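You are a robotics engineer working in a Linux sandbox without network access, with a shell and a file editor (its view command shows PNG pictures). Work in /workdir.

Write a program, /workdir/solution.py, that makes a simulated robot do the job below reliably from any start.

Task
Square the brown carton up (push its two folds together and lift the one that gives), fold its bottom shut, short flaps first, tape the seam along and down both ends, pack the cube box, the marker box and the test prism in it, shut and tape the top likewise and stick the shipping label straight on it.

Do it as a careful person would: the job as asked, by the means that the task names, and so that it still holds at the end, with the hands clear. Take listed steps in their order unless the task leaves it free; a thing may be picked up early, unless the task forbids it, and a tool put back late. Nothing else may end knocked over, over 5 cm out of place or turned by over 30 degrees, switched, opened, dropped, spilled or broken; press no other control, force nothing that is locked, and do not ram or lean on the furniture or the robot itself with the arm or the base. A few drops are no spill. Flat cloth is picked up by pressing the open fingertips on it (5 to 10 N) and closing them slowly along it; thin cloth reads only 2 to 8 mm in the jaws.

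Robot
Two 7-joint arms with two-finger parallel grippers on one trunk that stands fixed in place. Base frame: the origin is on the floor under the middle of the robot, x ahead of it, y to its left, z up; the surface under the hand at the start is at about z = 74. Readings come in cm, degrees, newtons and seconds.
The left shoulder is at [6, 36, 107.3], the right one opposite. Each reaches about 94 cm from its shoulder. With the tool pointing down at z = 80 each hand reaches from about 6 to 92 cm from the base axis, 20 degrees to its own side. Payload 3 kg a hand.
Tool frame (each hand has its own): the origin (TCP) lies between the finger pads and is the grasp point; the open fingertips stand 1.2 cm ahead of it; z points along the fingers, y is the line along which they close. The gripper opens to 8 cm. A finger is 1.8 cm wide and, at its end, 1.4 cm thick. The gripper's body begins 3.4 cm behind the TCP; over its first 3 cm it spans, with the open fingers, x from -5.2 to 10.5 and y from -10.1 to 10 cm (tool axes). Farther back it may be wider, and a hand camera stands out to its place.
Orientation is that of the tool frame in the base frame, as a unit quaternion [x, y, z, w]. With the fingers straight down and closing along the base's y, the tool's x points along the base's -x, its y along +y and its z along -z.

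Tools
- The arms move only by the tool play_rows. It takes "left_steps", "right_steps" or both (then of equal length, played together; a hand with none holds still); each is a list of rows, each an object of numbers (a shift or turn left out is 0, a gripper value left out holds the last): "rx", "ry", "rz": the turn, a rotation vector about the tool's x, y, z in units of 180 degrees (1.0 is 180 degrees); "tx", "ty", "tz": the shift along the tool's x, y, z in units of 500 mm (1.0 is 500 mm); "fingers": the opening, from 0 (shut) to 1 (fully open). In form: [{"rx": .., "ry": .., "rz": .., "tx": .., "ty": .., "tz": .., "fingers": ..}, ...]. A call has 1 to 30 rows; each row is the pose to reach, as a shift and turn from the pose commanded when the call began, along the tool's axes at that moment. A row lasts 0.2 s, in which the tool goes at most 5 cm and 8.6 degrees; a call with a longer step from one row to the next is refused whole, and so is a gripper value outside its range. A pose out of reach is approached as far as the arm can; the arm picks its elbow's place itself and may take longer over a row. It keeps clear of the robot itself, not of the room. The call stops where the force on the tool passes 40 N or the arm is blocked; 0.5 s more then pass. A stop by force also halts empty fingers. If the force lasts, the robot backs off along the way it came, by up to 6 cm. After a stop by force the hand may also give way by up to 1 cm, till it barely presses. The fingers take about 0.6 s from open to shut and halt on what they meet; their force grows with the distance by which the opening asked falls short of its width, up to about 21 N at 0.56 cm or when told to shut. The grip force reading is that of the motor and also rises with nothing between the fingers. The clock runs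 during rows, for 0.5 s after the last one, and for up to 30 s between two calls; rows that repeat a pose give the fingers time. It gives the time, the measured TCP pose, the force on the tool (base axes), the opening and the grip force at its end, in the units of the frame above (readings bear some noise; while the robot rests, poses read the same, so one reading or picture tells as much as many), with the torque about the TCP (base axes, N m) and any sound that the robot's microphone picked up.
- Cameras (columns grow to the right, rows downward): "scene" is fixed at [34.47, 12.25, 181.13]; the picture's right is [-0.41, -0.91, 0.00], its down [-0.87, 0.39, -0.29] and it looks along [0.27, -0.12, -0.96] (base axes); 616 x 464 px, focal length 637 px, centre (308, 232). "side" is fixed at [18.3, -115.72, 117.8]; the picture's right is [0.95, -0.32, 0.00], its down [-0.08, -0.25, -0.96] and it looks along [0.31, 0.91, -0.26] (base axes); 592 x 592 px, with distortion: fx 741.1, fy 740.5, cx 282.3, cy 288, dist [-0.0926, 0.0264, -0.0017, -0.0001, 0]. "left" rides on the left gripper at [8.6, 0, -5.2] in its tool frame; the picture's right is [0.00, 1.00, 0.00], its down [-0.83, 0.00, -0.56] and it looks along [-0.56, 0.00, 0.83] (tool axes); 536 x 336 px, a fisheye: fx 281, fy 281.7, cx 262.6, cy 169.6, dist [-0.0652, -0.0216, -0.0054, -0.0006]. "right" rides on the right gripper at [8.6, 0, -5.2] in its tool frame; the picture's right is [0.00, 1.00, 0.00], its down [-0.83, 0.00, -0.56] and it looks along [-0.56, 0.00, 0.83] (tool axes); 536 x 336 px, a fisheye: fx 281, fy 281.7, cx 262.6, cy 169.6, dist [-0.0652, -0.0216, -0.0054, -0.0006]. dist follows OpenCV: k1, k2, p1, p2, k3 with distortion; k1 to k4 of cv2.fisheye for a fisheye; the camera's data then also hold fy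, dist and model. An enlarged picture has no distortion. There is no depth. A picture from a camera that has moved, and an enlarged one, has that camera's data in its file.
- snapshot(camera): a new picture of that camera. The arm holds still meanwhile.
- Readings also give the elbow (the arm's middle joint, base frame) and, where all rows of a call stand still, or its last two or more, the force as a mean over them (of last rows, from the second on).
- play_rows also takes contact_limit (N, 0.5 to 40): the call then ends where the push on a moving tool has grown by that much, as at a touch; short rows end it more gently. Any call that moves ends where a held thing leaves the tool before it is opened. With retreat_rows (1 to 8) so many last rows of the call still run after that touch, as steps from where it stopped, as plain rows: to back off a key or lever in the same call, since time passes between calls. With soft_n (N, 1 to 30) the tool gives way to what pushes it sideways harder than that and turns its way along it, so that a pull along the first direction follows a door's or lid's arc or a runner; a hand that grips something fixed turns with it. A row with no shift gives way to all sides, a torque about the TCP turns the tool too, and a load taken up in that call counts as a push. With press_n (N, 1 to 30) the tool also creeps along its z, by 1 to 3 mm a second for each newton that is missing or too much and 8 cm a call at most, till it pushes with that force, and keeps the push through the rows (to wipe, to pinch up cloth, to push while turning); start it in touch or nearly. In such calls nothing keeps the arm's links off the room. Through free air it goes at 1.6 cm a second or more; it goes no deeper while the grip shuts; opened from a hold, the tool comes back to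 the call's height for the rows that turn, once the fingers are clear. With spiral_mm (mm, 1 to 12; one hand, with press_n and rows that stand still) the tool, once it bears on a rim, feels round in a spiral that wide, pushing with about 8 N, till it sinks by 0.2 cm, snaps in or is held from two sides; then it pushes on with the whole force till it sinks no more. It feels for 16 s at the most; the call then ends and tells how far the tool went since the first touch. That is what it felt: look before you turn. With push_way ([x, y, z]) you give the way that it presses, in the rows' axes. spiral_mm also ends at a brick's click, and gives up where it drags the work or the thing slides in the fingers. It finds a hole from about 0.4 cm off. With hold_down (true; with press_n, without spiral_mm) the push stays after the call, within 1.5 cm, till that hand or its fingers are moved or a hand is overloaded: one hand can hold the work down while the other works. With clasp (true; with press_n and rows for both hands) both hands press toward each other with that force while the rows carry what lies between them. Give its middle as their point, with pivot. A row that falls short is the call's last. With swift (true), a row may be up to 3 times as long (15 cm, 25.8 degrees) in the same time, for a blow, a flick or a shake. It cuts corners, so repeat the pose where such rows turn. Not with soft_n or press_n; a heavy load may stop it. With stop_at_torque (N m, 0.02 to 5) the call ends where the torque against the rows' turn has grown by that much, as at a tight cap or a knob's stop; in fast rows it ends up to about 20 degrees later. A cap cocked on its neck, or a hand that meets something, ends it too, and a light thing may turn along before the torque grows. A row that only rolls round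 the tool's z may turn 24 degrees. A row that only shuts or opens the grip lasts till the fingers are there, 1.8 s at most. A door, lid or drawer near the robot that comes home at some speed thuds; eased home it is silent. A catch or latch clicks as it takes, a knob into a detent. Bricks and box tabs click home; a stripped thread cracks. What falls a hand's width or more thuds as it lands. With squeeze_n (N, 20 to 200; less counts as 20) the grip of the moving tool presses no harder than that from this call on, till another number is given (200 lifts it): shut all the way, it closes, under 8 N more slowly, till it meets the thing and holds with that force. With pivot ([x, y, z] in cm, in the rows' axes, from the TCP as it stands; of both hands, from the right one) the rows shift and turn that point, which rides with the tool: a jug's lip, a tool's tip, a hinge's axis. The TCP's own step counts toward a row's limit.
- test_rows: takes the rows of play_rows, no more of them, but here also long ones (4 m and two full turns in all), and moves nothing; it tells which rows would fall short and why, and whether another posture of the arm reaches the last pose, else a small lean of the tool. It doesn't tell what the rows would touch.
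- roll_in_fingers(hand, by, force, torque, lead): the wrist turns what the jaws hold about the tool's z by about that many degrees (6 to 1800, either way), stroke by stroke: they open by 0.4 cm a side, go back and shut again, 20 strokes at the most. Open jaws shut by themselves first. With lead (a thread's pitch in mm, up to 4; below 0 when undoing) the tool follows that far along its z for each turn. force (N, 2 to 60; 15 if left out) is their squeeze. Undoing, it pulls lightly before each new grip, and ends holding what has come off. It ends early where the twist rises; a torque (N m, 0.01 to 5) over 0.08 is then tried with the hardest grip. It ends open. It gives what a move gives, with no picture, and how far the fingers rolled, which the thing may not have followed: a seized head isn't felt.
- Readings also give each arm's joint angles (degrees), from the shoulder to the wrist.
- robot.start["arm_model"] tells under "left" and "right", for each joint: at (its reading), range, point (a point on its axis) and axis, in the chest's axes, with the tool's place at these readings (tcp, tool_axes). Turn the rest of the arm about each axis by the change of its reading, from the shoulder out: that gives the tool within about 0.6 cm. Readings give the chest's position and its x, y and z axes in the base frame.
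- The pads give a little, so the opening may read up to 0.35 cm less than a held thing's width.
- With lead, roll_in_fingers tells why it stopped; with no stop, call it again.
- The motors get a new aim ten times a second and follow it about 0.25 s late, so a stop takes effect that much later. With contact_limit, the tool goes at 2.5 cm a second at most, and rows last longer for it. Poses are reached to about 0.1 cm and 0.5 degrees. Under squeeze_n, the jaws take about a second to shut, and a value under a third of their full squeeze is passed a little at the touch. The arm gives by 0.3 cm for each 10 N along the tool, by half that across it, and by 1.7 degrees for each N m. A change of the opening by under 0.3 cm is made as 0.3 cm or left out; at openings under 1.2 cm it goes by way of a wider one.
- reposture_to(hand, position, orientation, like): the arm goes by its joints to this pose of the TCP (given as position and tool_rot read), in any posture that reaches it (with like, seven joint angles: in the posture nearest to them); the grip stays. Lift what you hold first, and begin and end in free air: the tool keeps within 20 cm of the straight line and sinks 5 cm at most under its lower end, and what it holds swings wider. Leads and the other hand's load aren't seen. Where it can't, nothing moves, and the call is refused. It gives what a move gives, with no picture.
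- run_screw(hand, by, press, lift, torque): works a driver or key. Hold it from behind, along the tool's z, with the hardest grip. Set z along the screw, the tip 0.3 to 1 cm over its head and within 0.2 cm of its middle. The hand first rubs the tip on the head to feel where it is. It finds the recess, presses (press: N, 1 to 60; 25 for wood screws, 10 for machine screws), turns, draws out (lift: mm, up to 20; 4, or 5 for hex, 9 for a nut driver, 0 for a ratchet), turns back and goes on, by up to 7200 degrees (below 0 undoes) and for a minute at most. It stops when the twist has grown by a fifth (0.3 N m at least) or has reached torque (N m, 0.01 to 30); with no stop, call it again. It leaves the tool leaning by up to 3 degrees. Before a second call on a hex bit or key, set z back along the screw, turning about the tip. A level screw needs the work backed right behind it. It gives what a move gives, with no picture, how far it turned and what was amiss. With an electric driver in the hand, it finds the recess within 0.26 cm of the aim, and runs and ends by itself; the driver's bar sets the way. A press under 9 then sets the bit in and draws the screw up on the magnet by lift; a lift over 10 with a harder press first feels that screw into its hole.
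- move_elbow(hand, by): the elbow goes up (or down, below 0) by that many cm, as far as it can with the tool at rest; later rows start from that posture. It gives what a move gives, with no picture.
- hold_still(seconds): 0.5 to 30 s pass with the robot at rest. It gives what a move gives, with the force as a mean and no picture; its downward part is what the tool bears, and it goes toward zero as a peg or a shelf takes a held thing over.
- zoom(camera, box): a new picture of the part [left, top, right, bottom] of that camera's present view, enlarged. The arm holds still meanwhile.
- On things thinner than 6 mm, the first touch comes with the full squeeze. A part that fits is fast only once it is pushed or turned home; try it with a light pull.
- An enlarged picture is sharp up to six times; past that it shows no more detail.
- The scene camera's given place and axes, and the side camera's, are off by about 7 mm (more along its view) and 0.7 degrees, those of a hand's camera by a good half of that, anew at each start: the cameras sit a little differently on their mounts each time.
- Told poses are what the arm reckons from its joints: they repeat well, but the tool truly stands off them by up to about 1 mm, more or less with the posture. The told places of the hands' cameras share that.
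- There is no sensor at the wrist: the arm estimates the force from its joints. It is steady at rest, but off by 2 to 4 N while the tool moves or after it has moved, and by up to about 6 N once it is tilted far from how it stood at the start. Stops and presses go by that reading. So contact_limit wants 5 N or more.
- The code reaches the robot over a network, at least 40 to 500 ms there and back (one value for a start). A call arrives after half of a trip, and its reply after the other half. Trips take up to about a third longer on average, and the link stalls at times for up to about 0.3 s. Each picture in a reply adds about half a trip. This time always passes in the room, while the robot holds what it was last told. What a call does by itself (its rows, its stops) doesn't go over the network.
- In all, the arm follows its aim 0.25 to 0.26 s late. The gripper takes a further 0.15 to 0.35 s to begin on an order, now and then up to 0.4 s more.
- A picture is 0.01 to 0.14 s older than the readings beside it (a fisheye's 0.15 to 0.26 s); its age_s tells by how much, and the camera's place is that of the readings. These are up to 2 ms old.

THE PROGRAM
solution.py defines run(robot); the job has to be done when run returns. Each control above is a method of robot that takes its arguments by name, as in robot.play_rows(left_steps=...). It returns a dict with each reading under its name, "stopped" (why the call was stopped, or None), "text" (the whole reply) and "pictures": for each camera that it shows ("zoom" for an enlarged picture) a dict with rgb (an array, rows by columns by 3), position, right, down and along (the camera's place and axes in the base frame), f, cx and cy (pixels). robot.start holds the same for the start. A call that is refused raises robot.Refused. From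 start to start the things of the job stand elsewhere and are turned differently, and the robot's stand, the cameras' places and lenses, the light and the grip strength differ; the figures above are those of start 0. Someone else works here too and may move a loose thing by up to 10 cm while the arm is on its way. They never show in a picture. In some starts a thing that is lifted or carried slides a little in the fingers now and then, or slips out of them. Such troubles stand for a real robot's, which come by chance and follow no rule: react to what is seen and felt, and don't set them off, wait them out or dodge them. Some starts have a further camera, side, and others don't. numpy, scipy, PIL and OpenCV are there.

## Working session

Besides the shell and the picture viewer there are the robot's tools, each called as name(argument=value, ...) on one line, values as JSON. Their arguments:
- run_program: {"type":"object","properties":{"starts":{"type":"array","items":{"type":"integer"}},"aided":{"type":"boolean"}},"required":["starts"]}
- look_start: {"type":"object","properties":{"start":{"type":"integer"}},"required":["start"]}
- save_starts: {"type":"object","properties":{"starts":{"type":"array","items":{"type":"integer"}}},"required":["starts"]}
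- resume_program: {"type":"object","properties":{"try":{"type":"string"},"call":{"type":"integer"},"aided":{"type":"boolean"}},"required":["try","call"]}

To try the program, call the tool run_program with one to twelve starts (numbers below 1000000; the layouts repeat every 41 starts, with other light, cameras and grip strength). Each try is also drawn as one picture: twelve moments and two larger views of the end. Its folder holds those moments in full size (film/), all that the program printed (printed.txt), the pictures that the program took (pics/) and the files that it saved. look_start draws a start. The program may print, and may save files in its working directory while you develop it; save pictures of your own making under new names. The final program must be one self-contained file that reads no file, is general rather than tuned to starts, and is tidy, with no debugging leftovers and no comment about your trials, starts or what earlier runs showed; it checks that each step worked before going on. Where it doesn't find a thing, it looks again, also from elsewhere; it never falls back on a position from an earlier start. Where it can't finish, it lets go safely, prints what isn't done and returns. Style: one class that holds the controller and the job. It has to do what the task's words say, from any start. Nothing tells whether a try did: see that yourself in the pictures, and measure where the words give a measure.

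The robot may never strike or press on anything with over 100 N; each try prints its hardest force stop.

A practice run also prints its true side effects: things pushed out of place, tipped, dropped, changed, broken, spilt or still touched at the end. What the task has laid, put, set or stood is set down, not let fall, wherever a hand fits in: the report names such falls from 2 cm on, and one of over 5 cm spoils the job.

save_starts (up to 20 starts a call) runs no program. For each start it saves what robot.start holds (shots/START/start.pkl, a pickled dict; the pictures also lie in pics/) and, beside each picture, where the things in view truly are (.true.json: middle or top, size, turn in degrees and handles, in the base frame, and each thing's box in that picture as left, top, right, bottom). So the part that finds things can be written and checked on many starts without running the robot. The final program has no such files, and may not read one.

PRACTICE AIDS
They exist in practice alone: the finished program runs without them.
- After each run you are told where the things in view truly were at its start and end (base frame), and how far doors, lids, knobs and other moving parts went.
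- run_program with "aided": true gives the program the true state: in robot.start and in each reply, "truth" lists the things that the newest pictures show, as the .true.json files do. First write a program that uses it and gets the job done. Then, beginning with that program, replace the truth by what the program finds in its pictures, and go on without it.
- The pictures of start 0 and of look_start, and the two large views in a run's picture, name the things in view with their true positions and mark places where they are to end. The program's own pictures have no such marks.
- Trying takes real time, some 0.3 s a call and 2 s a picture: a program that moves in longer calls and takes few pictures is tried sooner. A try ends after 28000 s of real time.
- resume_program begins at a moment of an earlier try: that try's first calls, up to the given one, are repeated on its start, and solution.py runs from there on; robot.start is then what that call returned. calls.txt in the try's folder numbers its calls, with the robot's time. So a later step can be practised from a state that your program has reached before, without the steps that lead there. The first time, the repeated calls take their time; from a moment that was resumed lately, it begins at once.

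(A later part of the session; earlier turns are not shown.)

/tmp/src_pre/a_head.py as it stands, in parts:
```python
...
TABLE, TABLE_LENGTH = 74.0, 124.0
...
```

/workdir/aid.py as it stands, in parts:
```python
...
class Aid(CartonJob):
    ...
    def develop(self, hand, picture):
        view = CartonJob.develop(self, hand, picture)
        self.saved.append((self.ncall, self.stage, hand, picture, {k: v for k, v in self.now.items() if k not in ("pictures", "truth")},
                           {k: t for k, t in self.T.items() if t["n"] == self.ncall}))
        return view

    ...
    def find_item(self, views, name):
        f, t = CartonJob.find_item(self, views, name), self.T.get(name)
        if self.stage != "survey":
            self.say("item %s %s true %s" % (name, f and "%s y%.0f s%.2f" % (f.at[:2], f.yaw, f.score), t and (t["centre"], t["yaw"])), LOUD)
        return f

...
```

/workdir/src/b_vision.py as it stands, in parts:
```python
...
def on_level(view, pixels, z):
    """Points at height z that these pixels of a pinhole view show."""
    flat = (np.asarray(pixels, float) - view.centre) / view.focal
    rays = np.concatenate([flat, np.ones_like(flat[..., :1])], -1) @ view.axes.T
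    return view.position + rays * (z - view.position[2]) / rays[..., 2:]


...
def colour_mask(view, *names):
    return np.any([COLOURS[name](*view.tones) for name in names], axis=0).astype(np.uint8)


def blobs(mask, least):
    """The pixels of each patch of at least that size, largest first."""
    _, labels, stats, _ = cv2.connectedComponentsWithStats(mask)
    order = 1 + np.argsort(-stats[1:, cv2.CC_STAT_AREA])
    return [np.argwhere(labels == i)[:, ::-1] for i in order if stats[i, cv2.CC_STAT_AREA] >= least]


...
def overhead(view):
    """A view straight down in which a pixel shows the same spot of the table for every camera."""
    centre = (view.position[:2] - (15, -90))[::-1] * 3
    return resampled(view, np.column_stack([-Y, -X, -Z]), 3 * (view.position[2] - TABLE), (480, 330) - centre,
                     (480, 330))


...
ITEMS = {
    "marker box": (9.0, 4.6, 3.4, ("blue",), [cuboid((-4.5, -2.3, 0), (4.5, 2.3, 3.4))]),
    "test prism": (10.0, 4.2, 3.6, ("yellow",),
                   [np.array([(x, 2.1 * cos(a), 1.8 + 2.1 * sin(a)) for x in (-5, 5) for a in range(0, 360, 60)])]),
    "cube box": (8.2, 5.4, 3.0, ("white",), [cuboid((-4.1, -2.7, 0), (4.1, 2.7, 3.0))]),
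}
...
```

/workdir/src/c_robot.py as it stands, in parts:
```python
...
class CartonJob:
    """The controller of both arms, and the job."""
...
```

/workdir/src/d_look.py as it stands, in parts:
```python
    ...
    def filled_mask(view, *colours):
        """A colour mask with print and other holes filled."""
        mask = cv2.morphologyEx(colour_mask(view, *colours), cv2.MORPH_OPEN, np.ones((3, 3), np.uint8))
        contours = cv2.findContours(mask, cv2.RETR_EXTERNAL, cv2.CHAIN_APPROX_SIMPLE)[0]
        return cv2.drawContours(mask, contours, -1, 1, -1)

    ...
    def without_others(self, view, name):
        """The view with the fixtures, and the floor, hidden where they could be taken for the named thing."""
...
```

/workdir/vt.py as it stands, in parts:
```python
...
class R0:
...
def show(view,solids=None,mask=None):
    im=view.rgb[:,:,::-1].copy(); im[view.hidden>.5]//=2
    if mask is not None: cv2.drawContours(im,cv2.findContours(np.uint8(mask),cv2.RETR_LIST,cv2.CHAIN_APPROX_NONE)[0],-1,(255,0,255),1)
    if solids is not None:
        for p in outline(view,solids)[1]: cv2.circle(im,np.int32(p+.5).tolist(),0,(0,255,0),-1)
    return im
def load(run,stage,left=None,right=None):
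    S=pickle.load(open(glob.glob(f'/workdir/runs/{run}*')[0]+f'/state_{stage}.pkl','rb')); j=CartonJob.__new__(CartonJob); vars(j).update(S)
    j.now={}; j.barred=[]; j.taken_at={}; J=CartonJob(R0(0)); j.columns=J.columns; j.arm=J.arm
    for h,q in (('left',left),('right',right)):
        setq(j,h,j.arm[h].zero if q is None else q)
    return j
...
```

```bash
cd /workdir; cat src/d_look.py
```

```text
    # ------------------------------------------------------------ seeing

    @staticmethod
    def view_of(picture):
        dist = vec(*picture["dist"]) if picture.get("model") == "fisheye" else None
        return SimpleNamespace(position=vec(*picture["position"]), rgb=np.ascontiguousarray(picture["rgb"]), dist=dist,
                               axes=np.column_stack([unit(picture[key]) for key in ("right", "down", "along")]),
                               focal=vec(picture["f"], picture.get("fy", picture["f"])),
                               centre=vec(picture["cx"], picture["cy"]))

    def camera_of(self, hand, picture):
        """A hand's camera in its tool frame, with the table's colour and the error of its mount, both still unknown."""
        view, (position, axes) = self.view_of(picture), self.pose(hand)
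        view.position, view.axes = axes.T @ (view.position - position), axes.T @ view.axes
        view.table, view.error = None, np.zeros(6)
        return view

    @staticmethod
    def corrected(view, error):
        """The view of a camera that sits off its told place by a shift (cm) and a turn (degrees) in the tool frame."""
        twist = Rotation.from_rotvec(np.radians(view.tool @ error[3:])).as_matrix()
        return SimpleNamespace(**{**vars(view), "position": view.position + view.tool @ error[:3],
                                  "axes": twist @ view.axes})

    def picture(self, hand, point=None, radius=None):
        """A view from a hand's camera: all of it, or the ball of that radius round the point, enlarged."""
        camera, (position, axes) = self.camera[hand], self.pose(hand)
        box = None
        if radius:
            local = axes.T @ (point - position)
            size = vec(*camera.rgb.shape[1::-1])
            half = size / size[1] * camera.focal[0] * np.arctan(radius / np.linalg.norm(local - camera.position))
            middle = np.clip(project(camera, local), half, size - half)
            box = [int(v) for v in (*(middle - half), *(middle + half))] if half[1] < 0.35 * size[1] else None
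        if box:
            picture = self.call("zoom", camera=hand, box=box)["pictures"]["zoom"]
        else:
            picture = self.call("snapshot", camera=hand)["pictures"][hand]
        return self.develop(hand, picture)

    def develop(self, hand, picture):
        """Add the tones to a picture, and the part of it that the robot hides."""
        camera, view = self.camera[hand], self.view_of(picture)
        position, view.tool = self.pose(hand)
        view.hand = hand
        view = self.corrected(view, camera.error)
        hidden = np.zeros(view.rgb.shape[:2], np.uint8)
        if view.dist is not None:
            hidden[:] = 1
            cv2.circle(hidden, np.int32(view.centre).tolist(), int(0.9 * view.focal[0]), 0, -1)
        inner = self.opening(hand) / 2 - 0.2
        for side in (1, -1):
            for low, high in (((-1.2, inner, -1.5), (1.2, inner + 2.2, 1.5)),
                              ((-1.6, inner + 0.6, -3.6), (1.6, inner + 3.6, -0.5)),
                              ((-3, 0, -6), (3, 10.3, -3.2))):
                pixels = project(view, position + cuboid(low, high) * (1, side, 1) @ view.tool.T)
                cv2.fillConvexPoly(hidden, cv2.convexHull(np.int32(np.clip(pixels, -5000, 5000))), 1)
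        second = self.arm[other(hand)]
        for ball, radius in zip(arm_balls(second, self.joints(other(hand))), second.radius):
            if unit(ball - view.position) @ view.axes[:, 2] > 0.3:
                rim = disc(0, 0, radius + 1, 0) @ frame(ball - view.position, x=view.axes[:, 0]).T + ball
                cv2.fillConvexPoly(hidden, np.int32(np.clip(project(view, rim), -5000, 5000)), 1)
        view.hidden = hidden.astype(np.float32)
        if camera.table is None:
            camera.table = self.table_colour(view)
        view.tones = tones(view.rgb, camera.table)
        return view

    @staticmethod
    def table_colour(view):
        """The commonest bright colour on the middle of the table."""
        spots = np.array([[(x, y, TABLE) for x in np.arange(55, 72, 0.5)] for y in np.arange(-60, 42, 0.5)])
        pixels = project(view, spots)
        colours = sample(cv2.blur(view.rgb, (3, 3)), pixels)[sample(view.hidden, pixels, 1.0) < 0.5].astype(float) + 1
        colours = colours[colours[:, 1] > np.median(colours[:, 1])]
        warmth = np.log(colours[:, 0] / colours[:, 2])
        counts, edges = np.histogram(warmth, np.arange(-0.5, 1, 0.02))
        return np.median(colours[np.abs(warmth - edges[counts.argmax()] - 0.01) < 0.04], axis=0)

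    @staticmethod
    def filled_mask(view, *colours):
        """A colour mask with print and other holes filled."""
        mask = cv2.morphologyEx(colour_mask(view, *colours), cv2.MORPH_OPEN, np.ones((3, 3), np.uint8))
        contours = cv2.findContours(mask, cv2.RETR_EXTERNAL, cv2.CHAIN_APPROX_SIMPLE)[0]
        return cv2.drawContours(mask, contours, -1, 1, -1)

    def search(self, views, name, shape, colours, area, yaws, near=None):
        """Find a rigid thing on the table by its colours; gives its place, or None."""
        points = np.vstack(shape)
        middle = (points.min(0) + points.max(0)) / 2
        radius = np.linalg.norm(points - middle, axis=1).max()
        seeds = []
        for view in views:
            top = self.without_others(overhead(view), name)
            mask = self.filled_mask(top, *colours) * (top.hidden < 0.5)
            for blob in blobs(cv2.morphologyEx(mask, cv2.MORPH_CLOSE, np.ones((7, 7), np.uint8)), 9 * area * 0.35)[:6]:
                spot = on_level(top, blob.mean(0), TABLE + middle[2])
                close = near is None or np.linalg.norm((spot - near)[:2]) < 20
                if close and len(blob) < 9 * area * 5 and self.on_table(spot):
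                    seeds += [spot] * all(np.linalg.norm(spot - seed) > 0.4 * radius for seed in seeds)
        best, best_score = None, 0.0
        for seed in seeds:
            parts = [self.without_others(close_up(view, seed, radius * 1.3 + 3, 150), name) for view in views]
            parts = sorted(parts, key=lambda part: part.hidden.mean() + np.linalg.norm(part.position - seed) / 100)[:3]
            masks = [self.filled_mask(part, *colours) for part in parts]

            def model(values, _=None):
                return standing_at(shape, *values)

            def score(values):
                drawn = [outline(part, model(values))[0] * (1 - part.hidden) for part in parts]
                return sum((d * mask).sum() for d, mask in zip(drawn, masks)) / (sum(d.sum() for d in drawn) + 50)

            starts = sorted(([*(seed - turn(Z, yaw) @ middle)[:2], yaw] for yaw in yaws), key=score)
            for start in starts[-2:]:
                values, agree = fit(parts, masks, model, start, (10, 10, 40),
                                    np.minimum(radius / 3, (6, 6, 3, 3, 2, 1.2, 0.7, 0.7)))
                if agree * score(values) > best_score and self.on_table(values):
                    best, best_score = values, agree * score(values)
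        return place(*best, score=best_score) if best_score > 0.25 else None

    def on_table(self, spots):
        x, y = spots[..., 0], spots[..., 1]
        return (x > self.near_edge) & (x < self.near_edge + 66) & (y > self.right_end + 1) & (y < self.left_end - 1)

    def without_others(self, view, name):
        """The view with the fixtures, and the floor, hidden where they could be taken for the named thing."""
        alike = {"cube box": ("leaflet", "feeder"), "label": ("leaflet",), "carton": ("tape gun", "label"),
                 "test prism": ("tape gun",)}
        hulls = [cv2.convexHull(np.float32(project(view, corners(box))))[:, 0]
                 for thing in alike.get(name, ()) for box in self.things.get(thing, ())]
        hidden = np.maximum(view.hidden, draw(view, hulls))
        if name == "cube box":
            hidden[~self.on_table(table_spots(view) - X + Y)] = 1
        return SimpleNamespace(**{**vars(view), "hidden": hidden})

    def find_table(self, views):
        """The table's near edge and its two ends: the lines beyond which little has the table's colour."""
        tops = [overhead(view) for view in views]
        seen = sum(1 - top.hidden for top in tops)
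        off = sum((cv2.blur(top.tones[1] - top.tones[0], (3, 3)) > 0.028) * (1 - top.hidden) for top in tops)
        xs = on_level(tops[0], [(0, row) for row in range(len(seen))], TABLE)[:, 0]
        ys = on_level(tops[0], [(column, 0) for column in range(seen.shape[1])], TABLE)[:, 1]

        def first_off(part, axis, candidates, values):
            share = ((off * part).sum(axis) + 1) / ((seen * part).sum(axis) + 1)
            return values[candidates & (share > 0.6)]

        self.near_edge = first_off(np.abs(ys + 10) < 50, 1, xs < 60, xs).max(initial=18)
        strip = (np.abs(xs - self.near_edge - 24) < 22)[:, None]
        self.right_end = first_off(strip, 0, ys < -60, ys).max(initial=-78)
        self.left_end = max(first_off(strip, 0, ys > 40, ys).min(initial=58), self.right_end + TABLE_LENGTH - 5)

    def find_leaflet(self, views):
        """The leaflet, by its lower part, which stands out against the table."""
        tops = [overhead(view) for view in views]
        masks, feet = [], []
        for top in tops:
            spots = table_spots(top)
            pale = colour_mask(top, "pale") * self.on_table(spots) * self.on_table(spots + 7 * Y) * (top.hidden < 0.5)
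            masks.append(cv2.morphologyEx(pale, cv2.MORPH_OPEN, np.ones((3, 3), np.uint8)))
            feet += [spots[blob[:, 1], blob[:, 0]] for blob in blobs(masks[-1], 2500)[:1]]
            covered = cv2.dilate(colour_mask(top, "brown", "dark", "red"), np.ones((5, 5), np.uint8))
            top.hidden = np.maximum(top.hidden, np.float32(covered | ~self.on_table(spots)))
        if not feet:
            return None
        feet = np.vstack(feet)
        front = np.percentile(feet[:, 0], 2)
        start = (front, np.median(feet[feet[:, 0] < front + 8, 1]), 0)
        values, _ = fit(tops, masks, lambda values, _: standing_at([corners(LEAFLET)], *values), start, (10, 10, 20),
                        (8, 8, 5, 5, 3, 3, 1.5, 1.5, 0.9, 0.9))
        return place(*values)

    def find_label(self, views):
        """The label on its feeder; its x points to the free end."""
        feeder = self.search(views, "label", [cuboid((-6, -5.9, 0), (6, 5.9, FEEDER_HEIGHT))], ("dark", "white"), 150,
                             range(0, 90, 15))
        label = feeder and self.search(views, "label", LABEL_SHAPE, ("white",), 90, range(0, 180, 15), feeder.at)
        if label and (label.at - feeder.at) @ label.u < 0:
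            label = place(*label.at[:2], label.yaw + 180)
        return label

    def find_item(self, views, name):
        length, width, _, colours, shape = ITEMS[name]
        return self.search(views, name, shape, colours, length * width, range(0, 180, 15))

    def find_gun(self, views):
        near = None
        for view in views:
            top = overhead(view)
            red = cv2.morphologyEx(colour_mask(top, "red") * (top.hidden < 0.5), cv2.MORPH_CLOSE,
                                   np.ones((3, 3), np.uint8))
            parts = blobs(red, 120)[:2]
            if len(parts) == 2:
                handle, hub = sorted(parts, key=lambda part: np.divide(*np.linalg.eigvalsh(np.cov(part.T))))
                handle = on_level(top, handle.mean(0), TABLE + GUN_LEVEL)
                hub = on_level(top, hub.mean(0), TABLE + 2 * GUN_LEVEL)
                parts = [close_up(each, (handle + hub) / 2, 16) for each in views]
                values, agree = fit(parts, [colour_mask(part, "red") for part in parts],
                                    lambda values, _: standing_at(GUN_RED, *values),
                                    (*handle[:2], heading(hub - handle) - 12), (5, 5, 20),
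                                    (2, 2, 1.2, 1.2, 0.7, 0.7, 0.5))
                if agree > (near.score if near else 0.4):
                    near = place(*values, score=agree)
        return near

    def find_handle(self, views):
        """The middle of the gun's handle and the way from it to the nose, however the gun has fallen; or None."""
        def axes_of(values):
            return turn(Z, values[3]) @ turn(Y, values[4])

        def model(values, _=None):
            return [cuboid((-6.3, -1.2, -1.2), (6.3, 1.2, 1.2)) @ axes_of(values).T + values[:3]]

        def red_round(point):
            return sum(colour_mask(close_up(view, point, 5, 30), "red").sum() for view in views)

        best, best_score = None, 0.4
        for top in map(overhead, views):
            for blob in blobs(colour_mask(top, "red") * (top.hidden < 0.5), 100)[:2]:
                column, row = np.linalg.eigh(np.cov(blob.T))[1][:, 1]
                for level in (2.5, 7, 13, 21):
                    seed = on_level(top, blob.mean(0), TABLE + level)
                    parts = [close_up(view, seed, 13, 130) for view in views]
                    masks = [colour_mask(part, "red") for part in parts]
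                    values, agree = fit(parts, masks, model, (*seed, heading((row, column)), 0), (5, 5, 3, 20, 20),
                                        (1.3,) * 6 + (0.9, 0.9, 0.7, 0.7))
                    drawn = [outline(part, model(values))[0] * (1 - part.hidden) for part in parts]
                    score = agree * sum((d * mask).sum() / (d.sum() + 100) for d, mask in zip(drawn, masks))
                    if score > best_score and values[2] > TABLE:
                        best, best_score = values, score
        if best is None:
            return None
        along = axes_of(best)[:, 0]
        return best[:3], max((along, -along), key=lambda way: red_round(best[:3] + 13 * way))

    def find_flat_carton(self, views):
        """The flat carton, about the middle of its lower long wall; its x points to the fold that lifts."""
        flat = self.search(views, "carton", lying_shape(2), ("brown",), 1000, range(-180, 0, 10))
        if flat is None:
            return None
        dark = []
        for along in (5, 11):
            slit = flat.at + Z + np.array([[flat.u * (along + d) + flat.v * v for d in np.linspace(-1, 1, 11)]
                                           for v in (-11, -9, -7, 7, 9, 11)])
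            dark.append(sum(np.ptp(sample(view.tones[2], project(view, slit)), axis=1).sum()
                            * (sample(view.hidden, project(view, slit), 1.0).max() < 0.5) for view in views))
        return flat if dark[0] > dark[1] else place(*(flat.at + 16 * flat.u)[:2], flat.yaw + 180)

    def note_leaflet(self, leaflet):
        self.leaflet = leaflet
        middle = leaflet.at + leaflet.axes @ (LEAFLET[0] + 3 * LEAFLET[1][:, 0])
        self.things["leaflet"] = [block(middle, leaflet.axes @ LEAFLET[1], (6, 42, 30.6))]

    def note_label(self, label):
        self.label = label
        self.things["feeder"] = [block(label.at - 2.6 * label.u + 3.75 * Z, label.axes, (12.4, 12.4, 7.5)),
                                 block(label.at + FEEDER_HEIGHT * Z, label.axes,
                                       (LABEL_LENGTH + 1, LABEL_WIDTH + 1, 0.6))]

    def note_item(self, name, item):
        self.items[name] = item
        self.things[name] = [block(item.at + Z * ITEMS[name][2] / 2, item.axes, ITEMS[name][:3])]

    def note_gun(self, gun):
        self.gun = gun
        self.things["tape gun"] = gun_boxes(gun)

    def note_carton(self, carton, solids):
        self.carton = carton = SimpleNamespace(**{**vars(self.carton or carton), **vars(carton), "shape": solids})
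        points = np.vstack(solids)
        low, high = points.min(0), points.max(0)
        self.things["carton"] = [block(carton.at + carton.axes @ (low + high) / 2, carton.axes, high - low)]

    def lookout_views(self, target=None, radius=None):
        """Pictures from both lookouts: of the whole table, or of the ball of that radius round the target."""
        self.go_to_lookouts()
        self.wait(0.5)
        return [self.picture(hand, target, radius) for hand in HANDS]

    def views_from_above(self, hand, positions):
        """Pictures taken looking down and ahead, from those of the positions that the arm can reach."""
        views = []
        for position in positions:
            poses = [{hand: [(position, frame(leaning(X, lean), x=-X))]} for lean in (5, -15)]
            if min(self.plan(**pose)[0] for pose in poses) < 30:
                self.prepare(*poses)
                self.grip(**{hand: 8})
                views.append(self.picture(hand))
        return views

    def calibrate(self, views, flat):
        """Find how each camera sits off its told place, from views of the flat carton at several turns of the hand."""
        parts = [self.without_others(close_up(view, flat.at + 8 * flat.u, 28, 360), "carton") for view in views]

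        def model(values, view):
            true = self.corrected(view, values[4:10] if view.hand == "left" else values[10:])
            return [(solid - true.position) @ true.axes @ view.axes.T + view.position
                    for solid in standing_at(lying_shape(values[3]), *values[:3])]

        spread = [3, 3, 5, 1] + [0.5, 0.5, 0.5, 0.5, 0.5, 0.5] * 2
        values, agree = fit(parts, [colour_mask(part, "brown") for part in parts], model,
                            [*flat.at[:2], flat.yaw, 2] + [0] * 12, spread, (1.5, 1.5, 0.9, 0.9, 0.6, 0.6, 0.5))
        if agree < 0.7:
            return False
        self.camera["left"].error, self.camera["right"].error = values[4:10], values[10:]
        return True

    def fit_carton(self, views, shape, extras, spread, wide):
        """Fit a shape, from each first guess at its further values; near its last place, or anywhere if `wide`."""
        guess, middle = self.carton, np.vstack(shape(extras[0])).mean(0)
        seeds = [(*guess.at[:2], guess.yaw)]
        for view in views if wide else ():
            top = self.without_others(overhead(view), "carton")
            for blob in blobs(colour_mask(top, "brown") * (top.hidden < 0.5), 2500)[:1]:
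                spot = on_level(top, blob.mean(0), TABLE + middle[2])
                seeds += [(*(spot - turn(Z, guess.yaw + by) @ middle)[:2], guess.yaw + by)
                          for by in (-40, -20, 0, 20, 40)]

        def fitted(start, size):
            centre = vec(*start[:2], TABLE) + turn(Z, start[2]) @ middle
            parts = [self.without_others(close_up(view, centre, 27, size), "carton") for view in views]
            return fit(parts, [colour_mask(part, "brown") for part in parts],
                       lambda values, _: standing_at(shape(values[3:]), *values[:3]), start, [8, 8, 25, *spread])

        start = [*seeds[0], *extras[0]]
        if len(seeds) * len(extras) > 1:
            start = max((fitted([*seed, *extra], 150) for seed in seeds for extra in extras),
                        key=lambda found: found[1])[0]
        values, agree = fitted(start, 400)
        return place(*values[:3], opening=values[3], flaps=values[4:], score=agree) if agree > 0.75 else None

    def look_at_carton(self, shape, extras, spread):
        """Find the carton from both lookouts and note it."""
        middle = self.carton.at + self.carton.axes @ np.vstack(shape(extras[0])).mean(0)
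        for radius in (21, None):
            carton = self.fit_carton(self.lookout_views(middle, radius), shape, extras, spread, wide=radius is None)
            if carton:
                self.note_carton(carton, shape([carton.opening, *carton.flaps]))
                return carton
        raise Unseen("the carton is not as it should be")

    def look_at_lying(self, *openings, far=OPEN):
        return self.look_at_carton(lambda values: lying_shape(values[0], far), [[angle] for angle in openings], [30])

    def look_at_upright(self, lower, *uppers):
        return self.look_at_carton(lambda values: upright_shape(values[0], lower, values[1:]),
                                   [[90, *upper] for upper in uppers], [8] + [10] * 4)

    @staticmethod
    def seen(look, *arguments, **named):
        try:
            return look(*arguments, **named)
        except Unseen:
            return None

    def survey(self):
        """Find the table and all that lies on it."""
        def views_from(x, left_y, right_y, lean):
            axes = frame(leaning(X, lean), x=-X)
            self.move(rest=4, left=[(vec(x, left_y, 116), axes)], right=[(vec(x, right_y, 116), axes)])
            return [self.picture(hand) for hand in HANDS]

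        views = views_from(39, 20, -30, 10) + views_from(53, 26, -20, 0)
        self.find_table(views)
        self.station = place(max(55, self.near_edge + 15), -10, STATION_YAW)
        leaflet = self.find_leaflet(views)
        if leaflet:
            self.note_leaflet(leaflet)
        views += self.lookout_views()
        gun = self.find_gun(views)
        if gun:
            self.note_gun(gun)
        flat = self.find_flat_carton(views)
        if flat and self.calibrate(views, flat):
            views = [self.corrected(view, self.camera[view.hand].error) for view in views]
        gun, flat, label = self.find_gun(views), self.find_flat_carton(views), self.find_label(views)
        for spot in ((46, 8, -45, 10), (62, 22, -35, 5)):
            if not (gun and flat and label):
                views = views_from(*spot)
                gun, flat = gun or self.find_gun(views), flat or self.find_flat_carton(views)
                label = label or self.find_label(views)
        if not (gun and flat and label):
            raise RuntimeError("the carton, the tape gun or the label is not to be seen")
        self.gun_home = gun
        self.note_gun(gun)
        self.note_carton(flat, lying_shape(2))
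        self.note_label(label)
        for name in ITEMS:
            item = self.find_item(views, name)
            if item:
                self.note_item(name, item)
```

```bash
cd /workdir; cat aid.py | cut -c1-260; ls runs/080_start73/pics | head -20
```

```text
# ================================================================ development wrapper
import pickle, base64, traceback, time as _time
np.set_printoptions(precision=1, suppress=True, linewidth=200)


class Aid(CartonJob):
    def setup(self):
        self.T, self.ncall, self.saved, self.stage = {}, getattr(self, "ncall", 0), [], ""
        self.sounds, self.barred, self.taken_at = [], [], getattr(self, 'taken_at', {})
        for arm in self.arm.values():
            if len(arm.link) == 36:
                arm.link, arm.radius = np.insert(arm.link, 14, 4), np.insert(arm.radius, 14, 5.4)
                arm.ball = np.insert(arm.ball, 14, arm.point[4] - 4.3 * arm.axis[5], axis=0)
                arm.ball[10], arm.radius[10] = arm.point[4] - 8.5 * arm.axis[5], 5.3

    def call(self, control, **a):
        try:
            r = CartonJob.call(self, control, **a)
        except self.robot.Refused as e:
            self.say("REFUSED %s %s %s: %s" % (control, a.get("hand"), np.round(a.get("like", 0)), str(e)[:200]), LOUDPLAN or control == "play_rows"); raise
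        except Stopped as e:
            self.ncall += 1; self.say("!! %d %s: %s" % (self.ncall, e, self.now["stopped"])); raise
        self.ncall += 1
        for t in r.get("truth") or []:
            name = t["name"].replace("brown carton ", ""); old = self.T.get(name)
            if old and "centre" in t and (name in ITEMS and self.stage != "pack" and "2" not in self.stage and self.stage not in ("label", "tidy") or name == "label feeder") \
                    and np.linalg.norm(np.subtract(t["centre"], old["centre"])) > 1:
                self.say("JUMP %s %s -> %s calls %d..%d" % (name, old["centre"], t["centre"], old["n"], self.ncall))
            self.T[name] = dict(t, n=self.ncall)
        skip = ("hardest press", "stops so far", "stopped in", "time", "left_", "right_", "chest", "left joints", "right joints")
        extra = [l for l in r["text"].split("\n") if not l.startswith(skip)]
        if control in ("play_rows", "reposture_to", "hold_still", "move_elbow"):
            line = "%d %s t%.0f " % (self.ncall, control[:4], r["time"]) + " ".join(
                "%s%s F%s g%.2f q%s" % (h[0], self.pose(h)[0], self.force(h), self.opening(h), self.joints(h).round().astype(int)) for h in HANDS)
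            LOG.write(line + (" !%s %s" % (r["stopped"], extra) if r["stopped"] or extra else "") + "\n"); LOG.flush()
            usual = r["stopped"] and ("as much as was asked" in r["stopped"] or "held thing left" in r["stopped"])
            if r["stopped"] and not usual or [e for e in extra if "heard" not in e] or "thud" in r["text"]:
                self.say("! %d %s %s" % (self.ncall, (r["stopped"] or "")[:90], " ".join(extra)[:120]))
        return r

    def say(self, text, loud=True):
        LOG.write("## " + text + "\n"); LOG.flush()
        if loud: print(text)

    def develop(self, hand, picture):
        view = CartonJob.develop(self, hand, picture)
        self.saved.append((self.ncall, self.stage, hand, picture, {k: v for k, v in self.now.items() if k not in ("pictures", "truth")},
                           {k: t for k, t in self.T.items() if t["n"] == self.ncall}))
        return view

    def plan(self, keep=None, **paths):
        cost, traces = CartonJob.plan(self, keep, **paths)
        self.costs = getattr(self, "costs", []) + [cost]
        self.say("plan %s %.1f %s" % (list(paths), cost, [t[0].round().astype(int) for t in traces.values()]), False)
        return cost, traces

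    def prepare(self, *choices):
        self.costs = []
        try:
            best = CartonJob.prepare(self, *choices)
            import sys; who = sys._getframe(1).f_code.co_name
            if HOVER and who in ("open_walls", "drag_flat", "clasp", "pinch_and_stand", "at_long_flaps", "fold_short_flap", "swivel", "lay_tape", "stow_item", "stick_label"):
                for hand in choices[best]:
                    self.picture(hand); self.saved[-1] += (who, self.carton)
                t = self.T.get("inside"); self.say("hover %s est %s y%.0f | %s" % (who, self.carton.at[:2], self.carton.yaw, self.true_carton()), False)
                self.in_hand(who)
            return best
        finally:
            if min(self.costs) > 12: self.say("costs %s" % np.minimum(self.costs, 999).round().astype(int), LOUDPLAN)

    def in_hand(self, tag):
        for hand in HANDS:
            t = self.T.get({"tape gun": "red tape gun", "label": "shipping label"}.get(self.held[hand], self.held[hand]))
            if t and t["n"] > self.ncall - 3:
                p, R = self.pose(hand)
                if self.held[hand] == "tape gun":
                    G = lambda x: GUN_GRIP[0] + GUN_GRIP[1] @ R.T @ (np.ravel(x)[:3] - p)
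                    self.say("gun %s handle %s centre %s" % (tag, G(t.get("handles", t["centre"])), G(t["centre"])), LOUD)
                else:
                    self.say("held %s %s y%s t%s" % (self.held[hand], R.T @ (t["centre"] - p), t["yaw"], t["tilt"]), LOUD)

    def attempt(self, action, *a, **k):
        def told():
            try: action(*a, **k)
            except Stopped as e:
                self.say("STOPPED %d in %s: %s" % (self.ncall, action.__name__, str(e)[:150])); raise
        return CartonJob.attempt(self, told)

    def lay_tape(self):
        self.sounds = []; n = self.ncall
        CartonJob.lay_tape(self)
        if HOVER: self.call("snapshot", camera="right"); self.in_hand("after")

    def bare_stretches(self):
        b = CartonJob.bare_stretches(self); self.say("bare %d" % b, LOUD or b); return b

    def lies_in_carton(self, name):
        b = CartonJob.lies_in_carton(self, name); self.say("in carton %s %s" % (b, self.true_items()), LOUD or not b); return b

    def label_skew(self):
        s = CartonJob.label_skew(self); t = self.T["shipping label"]
        self.say("skew %.1f true %s %.0f" % (s, (vec(*t["centre"]) - self.carton.at) @ self.carton.axes, wrap(t["yaw"] + 90 - self.T["brown carton"]["yaw"]))); return s

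    def true_carton(self):
        T = {k: t for k, t in self.T.items() if t["n"] > self.ncall - 3}
        o = ""
        if "brown carton" in T: t = T["brown carton"]; o += "C%s y%.0f t%d " % (t["centre"], t["yaw"], t["tilt"])
        if "inside" in T: o += "I%s " % T["inside"]["top"]
        o += "w%s " % [T[k + " wall"]["now"] for k in ("left", "right") if k + " wall" in T][:1]
        for e in ("bottom", "top"):
            o += e[0] + ",".join("%.0f" % T[k]["now"] if k in T else "-" for k in (s + " " + e + " flap" for s in ("front", "right", "back", "left"))) + " "
        return o

    def look_at_carton(self, *a, **k):
        try:
            c = CartonJob.look_at_carton(self, *a, **k)
        except RuntimeError:
            self.say("LOST " + self.true_carton()); raise
        self.say("saw %s y%.1f o%.1f f%s s%.2f | %s" % (c.at[:2], c.yaw, c.opening, c.flaps.round(), c.score, self.true_carton()), False)
        return c

    def find_item(self, views, name):
        f, t = CartonJob.find_item(self, views, name), self.T.get(name)
        if self.stage != "survey":
            self.say("item %s %s true %s" % (name, f and "%s y%.0f s%.2f" % (f.at[:2], f.yaw, f.score), t and (t["centre"], t["yaw"])), LOUD)
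        return f

    def true_items(self):
        c = self.carton
        return " ".join("%s%s y%.0f t%s" % (n[:4], (vec(*t["centre"]) - c.at) @ c.axes, wrap(t["yaw"] - c.yaw, 180), t.get("tilt"))
                        for n, t in self.T.items() if n in ITEMS and t["n"] > self.ncall - 3)

    def survey(self):
        CartonJob.survey(self)
        o = "tab %.0f %.0f %.0f leaf %s cam %s %s" % (self.near_edge, self.left_end, self.right_end, self.leaflet and self.leaflet.at[:2],
                                                      self.camera["left"].error, self.camera["right"].error)
        for f, n, dy, per in [(self.carton, "brown carton", 0, 360), (self.gun, "red tape gun", 0, 360), (self.label, "shipping label", -90, 360)] + [
                (self.items.get(n), n, 90 * (n == "test prism"), 180) for n in ITEMS]:
            t = self.T.get(n)
            o += " %s:" % n[-6:] + ("NONE" if f is None else "-" if t is None else "%s%.0f" % (
                f.at[:2] - np.ravel(t.get("handles", t["centre"]))[:2], wrap(f.yaw - t["yaw"] - dy, per)))
        self.say(o, LOUD)

    def stages(self):
        return list(zip("survey room square stand splay short long tape turn pack short2 long2 tape2 label tidy".split(), self.steps().values()))

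    def state(self):
        return {k: v for k, v in vars(self).items() if k not in ("robot", "now", "saved", "T")}

    def run(self):
        steps = self.stages(); names = [n for n, _ in steps]; done = []
        try:
            for name, step in steps[names.index(FIRST) if FIRST else 0:names.index(LAST) + 1 if LAST else None]:
                self.stage = name; t0 = _time.process_time()
                step()
                pickle.dump(self.state(), open("state_%s.pkl" % name, "wb"))
                self.say("== %s call %d t %.0f cpu %.0f" % (name, self.ncall, self.now["time"], _time.process_time() - t0), False); done.append("%s %d" % (name, self.ncall))
        except Exception as e:
            self.say("FAILED in %s call %d: %s" % (self.stage, self.ncall, traceback.format_exc()[-420:] if not isinstance(e, RuntimeError) else e))
            LOG.write(traceback.format_exc()); LOG.flush()
            pickle.dump(self.state(), open("state_failed.pkl", "wb"))
            if isinstance(e, RuntimeError): self.give_up()
        print("done:", ", ".join(done))
        pickle.dump(self.saved, open("views.pkl", "wb"))


def run(robot):
    global LOG
    LOG = open("log.txt", "w")
    if STATE:
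        job = Aid.__new__(Aid); vars(job).update(pickle.loads(base64.b64decode(STATE))); job.robot, job.now = robot, robot.start
    else:
        job = Aid(robot)
    job.setup()
    job.run()
000_left.json
000_left.png
000_right.json
000_right.png
000_scene.json
000_scene.png
000_side.json
000_side.png
002_left.json
002_left.png
003_right.json
003_right.png
006_left.json
006_left.png
007_right.json
007_right.png
012_left.json
012_left.png
013_right.json
013_right.png
```

```bash
cd /workdir; cat > x2.py <<'E'
from vt import *
import sys
run=sys.argv[1]
S=pickle.load(open(glob.glob(f'runs/{run}*')[0]+'/views.pkl','rb'))
j=load(run,'survey')
J=CartonJob(R0(32)); 
V=[]
for n,st,h,p,now,T in S:
    if st!='survey': continue
    j.now=now; j.camera[h].rgb=p['rgb']; V.append(j.develop(h,p))
print(len(V),j.near_edge,j.left_end,j.right_end,j.leaflet.at,j.leaflet.yaw,j.label.at,{k:(v.at,v.score) for k,v in j.items.items()})
ims=[]
for v in V:
    w=j.without_others(v,'cube box')
    ims.append(show(w,mask=colour_mask(w,*ITEMS['cube box'][3])))
cv2.imwrite('v/a.png',np.vstack([np.hstack(ims[i:i+2]) for i in range(0,6,2)]))
E
OMP_NUM_THREADS=1 python x2.py 080_start73; sed -n 110,256p src/a_head.py | grep -n "ITEMS\|PACKING\|LEAFLET" ; grep -n -A8 "^ITEMS" src/*.py | cut -c1-170
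```

```text
6 48.0 47.33333333333334 -77.66666666666666 [ 98.38 -17.49  74.  ] 0.34253044327268806 [82.68 20.28 74.  ] {'marker box': (array([75.86, 32.98, 74.  ]), np.float64(0.8690549167426856)), 'test prism': (array([65.56, 28.27, 74.  ]), np.float64(0.8407027269944105)), 'cube box': (array([101.45,   0.26,  74.  ]), np.float64(0.5795178666259303))}
src/b_vision.py:205:ITEMS = {
src/b_vision.py-206-    "marker box": (9.0, 4.6, 3.4, ("blue",), [cuboid((-4.5, -2.3, 0), (4.5, 2.3, 3.4))]),
src/b_vision.py-207-    "test prism": (10.0, 4.2, 3.6, ("yellow",),
src/b_vision.py-208-                   [np.array([(x, 2.1 * cos(a), 1.8 + 2.1 * sin(a)) for x in (-5, 5) for a in range(0, 360, 60)])]),
src/b_vision.py-209-    "cube box": (8.2, 5.4, 3.0, ("white",), [cuboid((-4.1, -2.7, 0), (4.1, 2.7, 3.0))]),
src/b_vision.py-210-}
src/b_vision.py-211-
src/b_vision.py-212-# The items in the order of packing: the height at which each is held, its place along the seam, the height of what
src/b_vision.py-213-# it is set on, and the roll of the hand that gets it there past the end walls.
```

View /workdir/v/a.png

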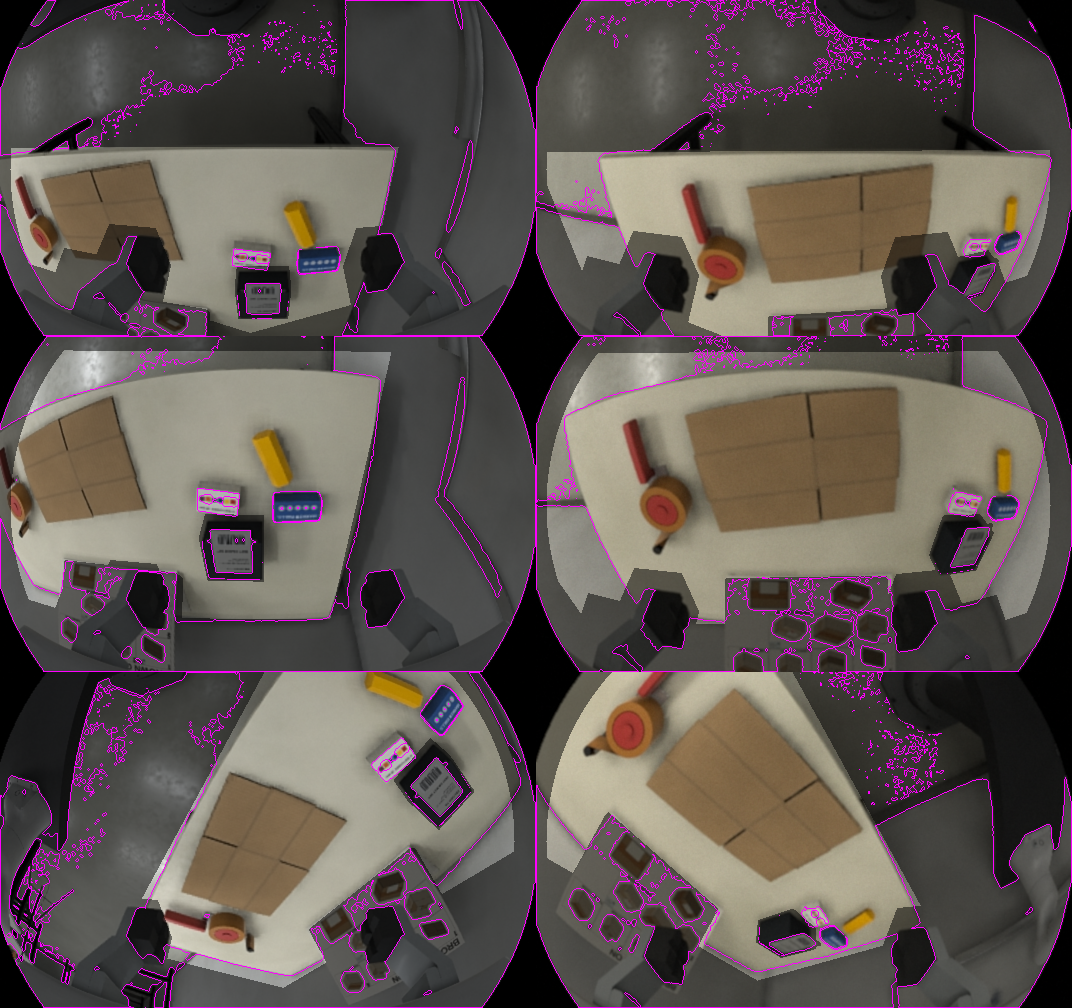

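```bash
cd /workdir; cat src/b_vision.py | sed -n 1,150p
```

```text
# ---------------------------------------------------------------- pictures

def project(view, points):
    """Pixels of points in a view, which is a pinhole or a fisheye picture."""
    x, y, z = np.moveaxis((points - view.position) @ view.axes, -1, 0)
    if view.dist is None:
        scale = 1 / np.maximum(z, 0.5)
    else:
        off = np.hypot(x, y) + 1e-9
        theta = np.minimum(np.arctan2(off, z), 1.4)
        scale = theta * np.polyval([*view.dist[::-1], 1], theta ** 2) / off
    return np.stack([x * scale, y * scale], -1) * view.focal + view.centre


def on_level(view, pixels, z):
    """Points at height z that these pixels of a pinhole view show."""
    flat = (np.asarray(pixels, float) - view.centre) / view.focal
    rays = np.concatenate([flat, np.ones_like(flat[..., :1])], -1) @ view.axes.T
    return view.position + rays * (z - view.position[2]) / rays[..., 2:]


def table_spots(view):
    """The point at the table's height that each pixel of a pinhole view shows."""
    return on_level(view, np.stack(np.meshgrid(*map(np.arange, view.hidden.shape[::-1])), -1), TABLE)


def sample(image, pixels, outside=0.0):
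    pixels = pixels.astype(np.float32)
    return cv2.remap(image, pixels[..., 0], pixels[..., 1], cv2.INTER_LINEAR, borderValue=outside)


def tones(rgb, table):
    """Redness, blueness and lightness of each pixel, as logarithms against the table's colour."""
    level = np.log((cv2.GaussianBlur(rgb.astype(np.float32), (0, 0), 0.8) + 4) / (table + 4).astype(np.float32))
    return level[..., 0] - level[..., 1], level[..., 2] - level[..., 1], level[..., 1]


COLOURS = {
    "brown": lambda r, b, light: (r - b > 0.15) & (r < 0.55) & (b > -0.9) & (b < -0.06),
    "red": lambda r, b, light: (r > 0.4) & (b > -0.2) & (light > -2),
    "yellow": lambda r, b, light: (b < -0.65) & (r < 0.38) & (light > -1),
    "blue": lambda r, b, light: (b - r > 0.38) & (light > -2),
    "dark": lambda r, b, light: (light < -0.7) & (b - r > 0.02) & (b - r < 0.5),
    "white": lambda r, b, light: (b - r > 0.055) & (b - r < 0.3) & (light > -0.7),
    "pale": lambda r, b, light: (b - r > 0.035) & (light > -0.7),
}


def colour_mask(view, *names):
    return np.any([COLOURS[name](*view.tones) for name in names], axis=0).astype(np.uint8)


def blobs(mask, least):
    """The pixels of each patch of at least that size, largest first."""
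    _, labels, stats, _ = cv2.connectedComponentsWithStats(mask)
    order = 1 + np.argsort(-stats[1:, cv2.CC_STAT_AREA])
    return [np.argwhere(labels == i)[:, ::-1] for i in order if stats[i, cv2.CC_STAT_AREA] >= least]


def draw(view, hulls):
    """The share of each pixel that the convex polygons cover."""
    height, width = view.hidden.shape
    image = np.zeros((2 * height, 2 * width), np.uint8)
    for hull in hulls:
        cv2.fillConvexPoly(image, np.int32(np.clip(hull * 2 + 0.5, -9000, 9000) * 16), 255, shift=4)
    return cv2.resize(image, (width, height), interpolation=cv2.INTER_AREA).astype(np.float32) / 255


def outline(view, solids):
    """The picture of a union of convex solids, and points on its rim: two vertices, a share, a normal."""
    pixels = project(view, np.vstack(solids))
    hulls, first = [], 0
    for solid in solids:
        own = np.float32(pixels[first:first + len(solid)])
        hulls.append(first + cv2.convexHull(own, returnPoints=False)[:, 0])
        first += len(solid)
    drawn = draw(view, [pixels[hull] for hull in hulls])
    a, b = np.concatenate(hulls), np.concatenate([np.roll(hull, -1) for hull in hulls])
    counts = np.minimum(np.linalg.norm(pixels[b] - pixels[a], axis=1) / 3 + 0.5, 300).astype(int)
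    share = np.concatenate([(np.arange(n) + 0.5) / max(n, 1) for n in counts])[:, None]
    a, b = np.repeat(a, counts), np.repeat(b, counts)
    edge = pixels[b] - pixels[a]
    normal = edge[:, ::-1] * (1, -1) / np.linalg.norm(edge, axis=1, keepdims=True)
    at = pixels[a] + edge * share
    keep = np.zeros(len(at), bool)
    if len(at):
        keep = (sample(drawn, (at + 2 * normal)[None])[0] < 0.3) & (sample(view.hidden, at[None], 1.0)[0] < 0.5)
    return drawn, at[keep], a[keep], b[keep], share[keep], normal[keep]


def fit(views, masks, model, start, spread, reaches=(3, 3, 3, 2, 2, 1.2, 1.2, 0.7, 0.7, 0.5, 0.5)):
    """Fit a model's outline to masks; gives its values and the share of the rim that then agrees.

    model(values, view) gives convex solids; `spread` is how far each value may be from `start`.
    """
    start, spread = np.asarray(start, float), np.asarray(spread, float)
    values, agree = start.copy(), 0.0
    for reach in reaches:
        rows, misses = [], []
        for view, mask in zip(views, masks):
            solids = model(values, view)
            drawn, at, a, b, share, normal = outline(view, solids)
            if len(at) < 8:
                continue
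            points = np.vstack(solids)
            scale = view.focal[0] / np.mean((points - view.position) @ view.axes[:, 2])
            offsets = np.linspace(-reach, reach, 21) * scale
            lines = at[:, None] + normal[:, None] * offsets[:, None]
            misses.append(sample((mask - drawn) * (1 - view.hidden), lines).mean(1) * 2 * reach)
            pixels, slopes = project(view, points), []
            for nudge in np.eye(len(values)) * 0.02:
                moved = (project(view, np.vstack(model(values + nudge, view))) - pixels) / 0.02 / scale
                slopes.append(((moved[a] * (1 - share) + moved[b] * share) * normal).sum(1))
            rows.append(np.transpose(slopes))
        if not rows:
            return start, 0.0
        rows, misses = np.vstack(rows), np.concatenate(misses)
        weight = 1 / (1 + (misses / (0.3 * reach if reach < 1 else reach)) ** 2) ** 2 / reach ** 2
        values += np.linalg.solve((rows.T * weight) @ rows + np.diag(spread ** -2),
                                  (rows.T * weight) @ misses + (start - values) / spread ** 2)
        agree = np.mean(np.abs(misses) < 0.6 * reach)
    return values, agree


def resampled(view, axes, focal, centre, size):
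    """The view as a pinhole camera at the same place would see it."""
    new = SimpleNamespace(**{**vars(view), "axes": axes, "focal": vec(focal, focal), "centre": centre, "dist": None})
    flat = (np.stack(np.meshgrid(np.arange(size[0]), np.arange(size[1])), -1) - centre) / focal
    pixels = project(view, view.position + 50 * (flat @ axes[:, :2].T + axes[:, 2]))
    new.rgb, new.tones = sample(view.rgb, pixels), [sample(tone, pixels) for tone in view.tones]
    new.hidden = sample(view.hidden, pixels, 1.0)
    return new


def close_up(view, point, radius, size=220):
    """A square view of the ball of that radius round the point."""
    way = point - view.position
    focal = size / 2 * np.linalg.norm(way) / radius
    return resampled(view, frame(way, x=view.axes[:, 0]), focal, vec(size, size) / 2, (size, size))


def overhead(view):
    """A view straight down in which a pixel shows the same spot of the table for every camera."""
    centre = (view.position[:2] - (15, -90))[::-1] * 3
    return resampled(view, np.column_stack([-Y, -X, -Z]), 3 * (view.position[2] - TABLE), (480, 330) - centre,
                     (480, 330))


# ---------------------------------------------------------------- shapes, as lists of convex solids
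```

```bash
cd /workdir; cat >> x2.py <<'E'
name='cube box'; length,width,_,colours,shape=ITEMS[name]; area=length*width
points=np.vstack(shape); middle=(points.min(0)+points.max(0))/2; radius=np.linalg.norm(points-middle,axis=1).max()
ims=[]
for view in V:
    top=j.without_others(overhead(view),name)
    mask=j.filled_mask(top,*colours)*(top.hidden<.5)
    ims.append(show(top,mask=mask))
    for blob in blobs(cv2.morphologyEx(mask, cv2.MORPH_CLOSE, np.ones((7, 7), np.uint8)), 9 * area * 0.1)[:6]:
        print(on_level(top, blob.mean(0), TABLE + middle[2]),len(blob)/9/area)
    print()
cv2.imwrite('v/a.png',np.vstack([np.hstack(ims[i:i+2]) for i in range(0,6,2)]))
print(j.find_item(V,name))
E
OMP_NUM_THREADS=1 python x2.py 080_start73
```

```text
6 48.0 47.33333333333334 -77.66666666666666 [ 98.38 -17.49  74.  ] 0.34253044327268806 [82.68 20.28 74.  ] {'marker box': (array([75.86, 32.98, 74.  ]), np.float64(0.8690549167426856)), 'test prism': (array([65.56, 28.27, 74.  ]), np.float64(0.8407027269944105)), 'cube box': (array([101.45,   0.26,  74.  ]), np.float64(0.5795178666259303))}
[74.92 17.41 75.5 ] 1.0338251530663454

[74.73 17.94 75.5 ] 1.07397370269999
[79.26 38.97 75.5 ] 0.45919903643480875
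[ 71.19 -75.57  75.5 ] 0.13299207066144736
[74.64 26.76 75.5 ] 0.11291779584462511

[74.85 17.17 75.5 ] 1.109103683629429

[74.85 18.3  75.5 ] 1.2370771855866707
[ 90.63 -75.16  75.5 ] 0.730201746461909
[ 51.58 -72.8   75.5 ] 0.24841915085817523
[78.28 39.55 75.5 ] 0.2157984542808391
[ 96.21 -11.3   75.5 ] 0.17063133594298904

[74.84 17.34 75.5 ] 1.1015758305731205
[ 90.41 -74.07  75.5 ] 0.25343771956238076

[74.82 19.85 75.5 ] 1.4202549432901734
[105.7    7.92  75.5 ] 0.4466526146742949
[78.72 39.11 75.5 ] 0.43661547726588373

namespace(at=array([76.22, 17.16, 74.  ]), yaw=np.float64(78.81931348460775), axes=array([[ 0.19, -0.98,  0.  ],
       [ 0.98,  0.19,  0.  ],
       [ 0.  ,  0.  ,  1.  ]]), u=array([0.19, 0.98, 0.  ]), v=array([-0.98,  0.19,  0.  ]), score=np.float64(0.49956770764814845))
```

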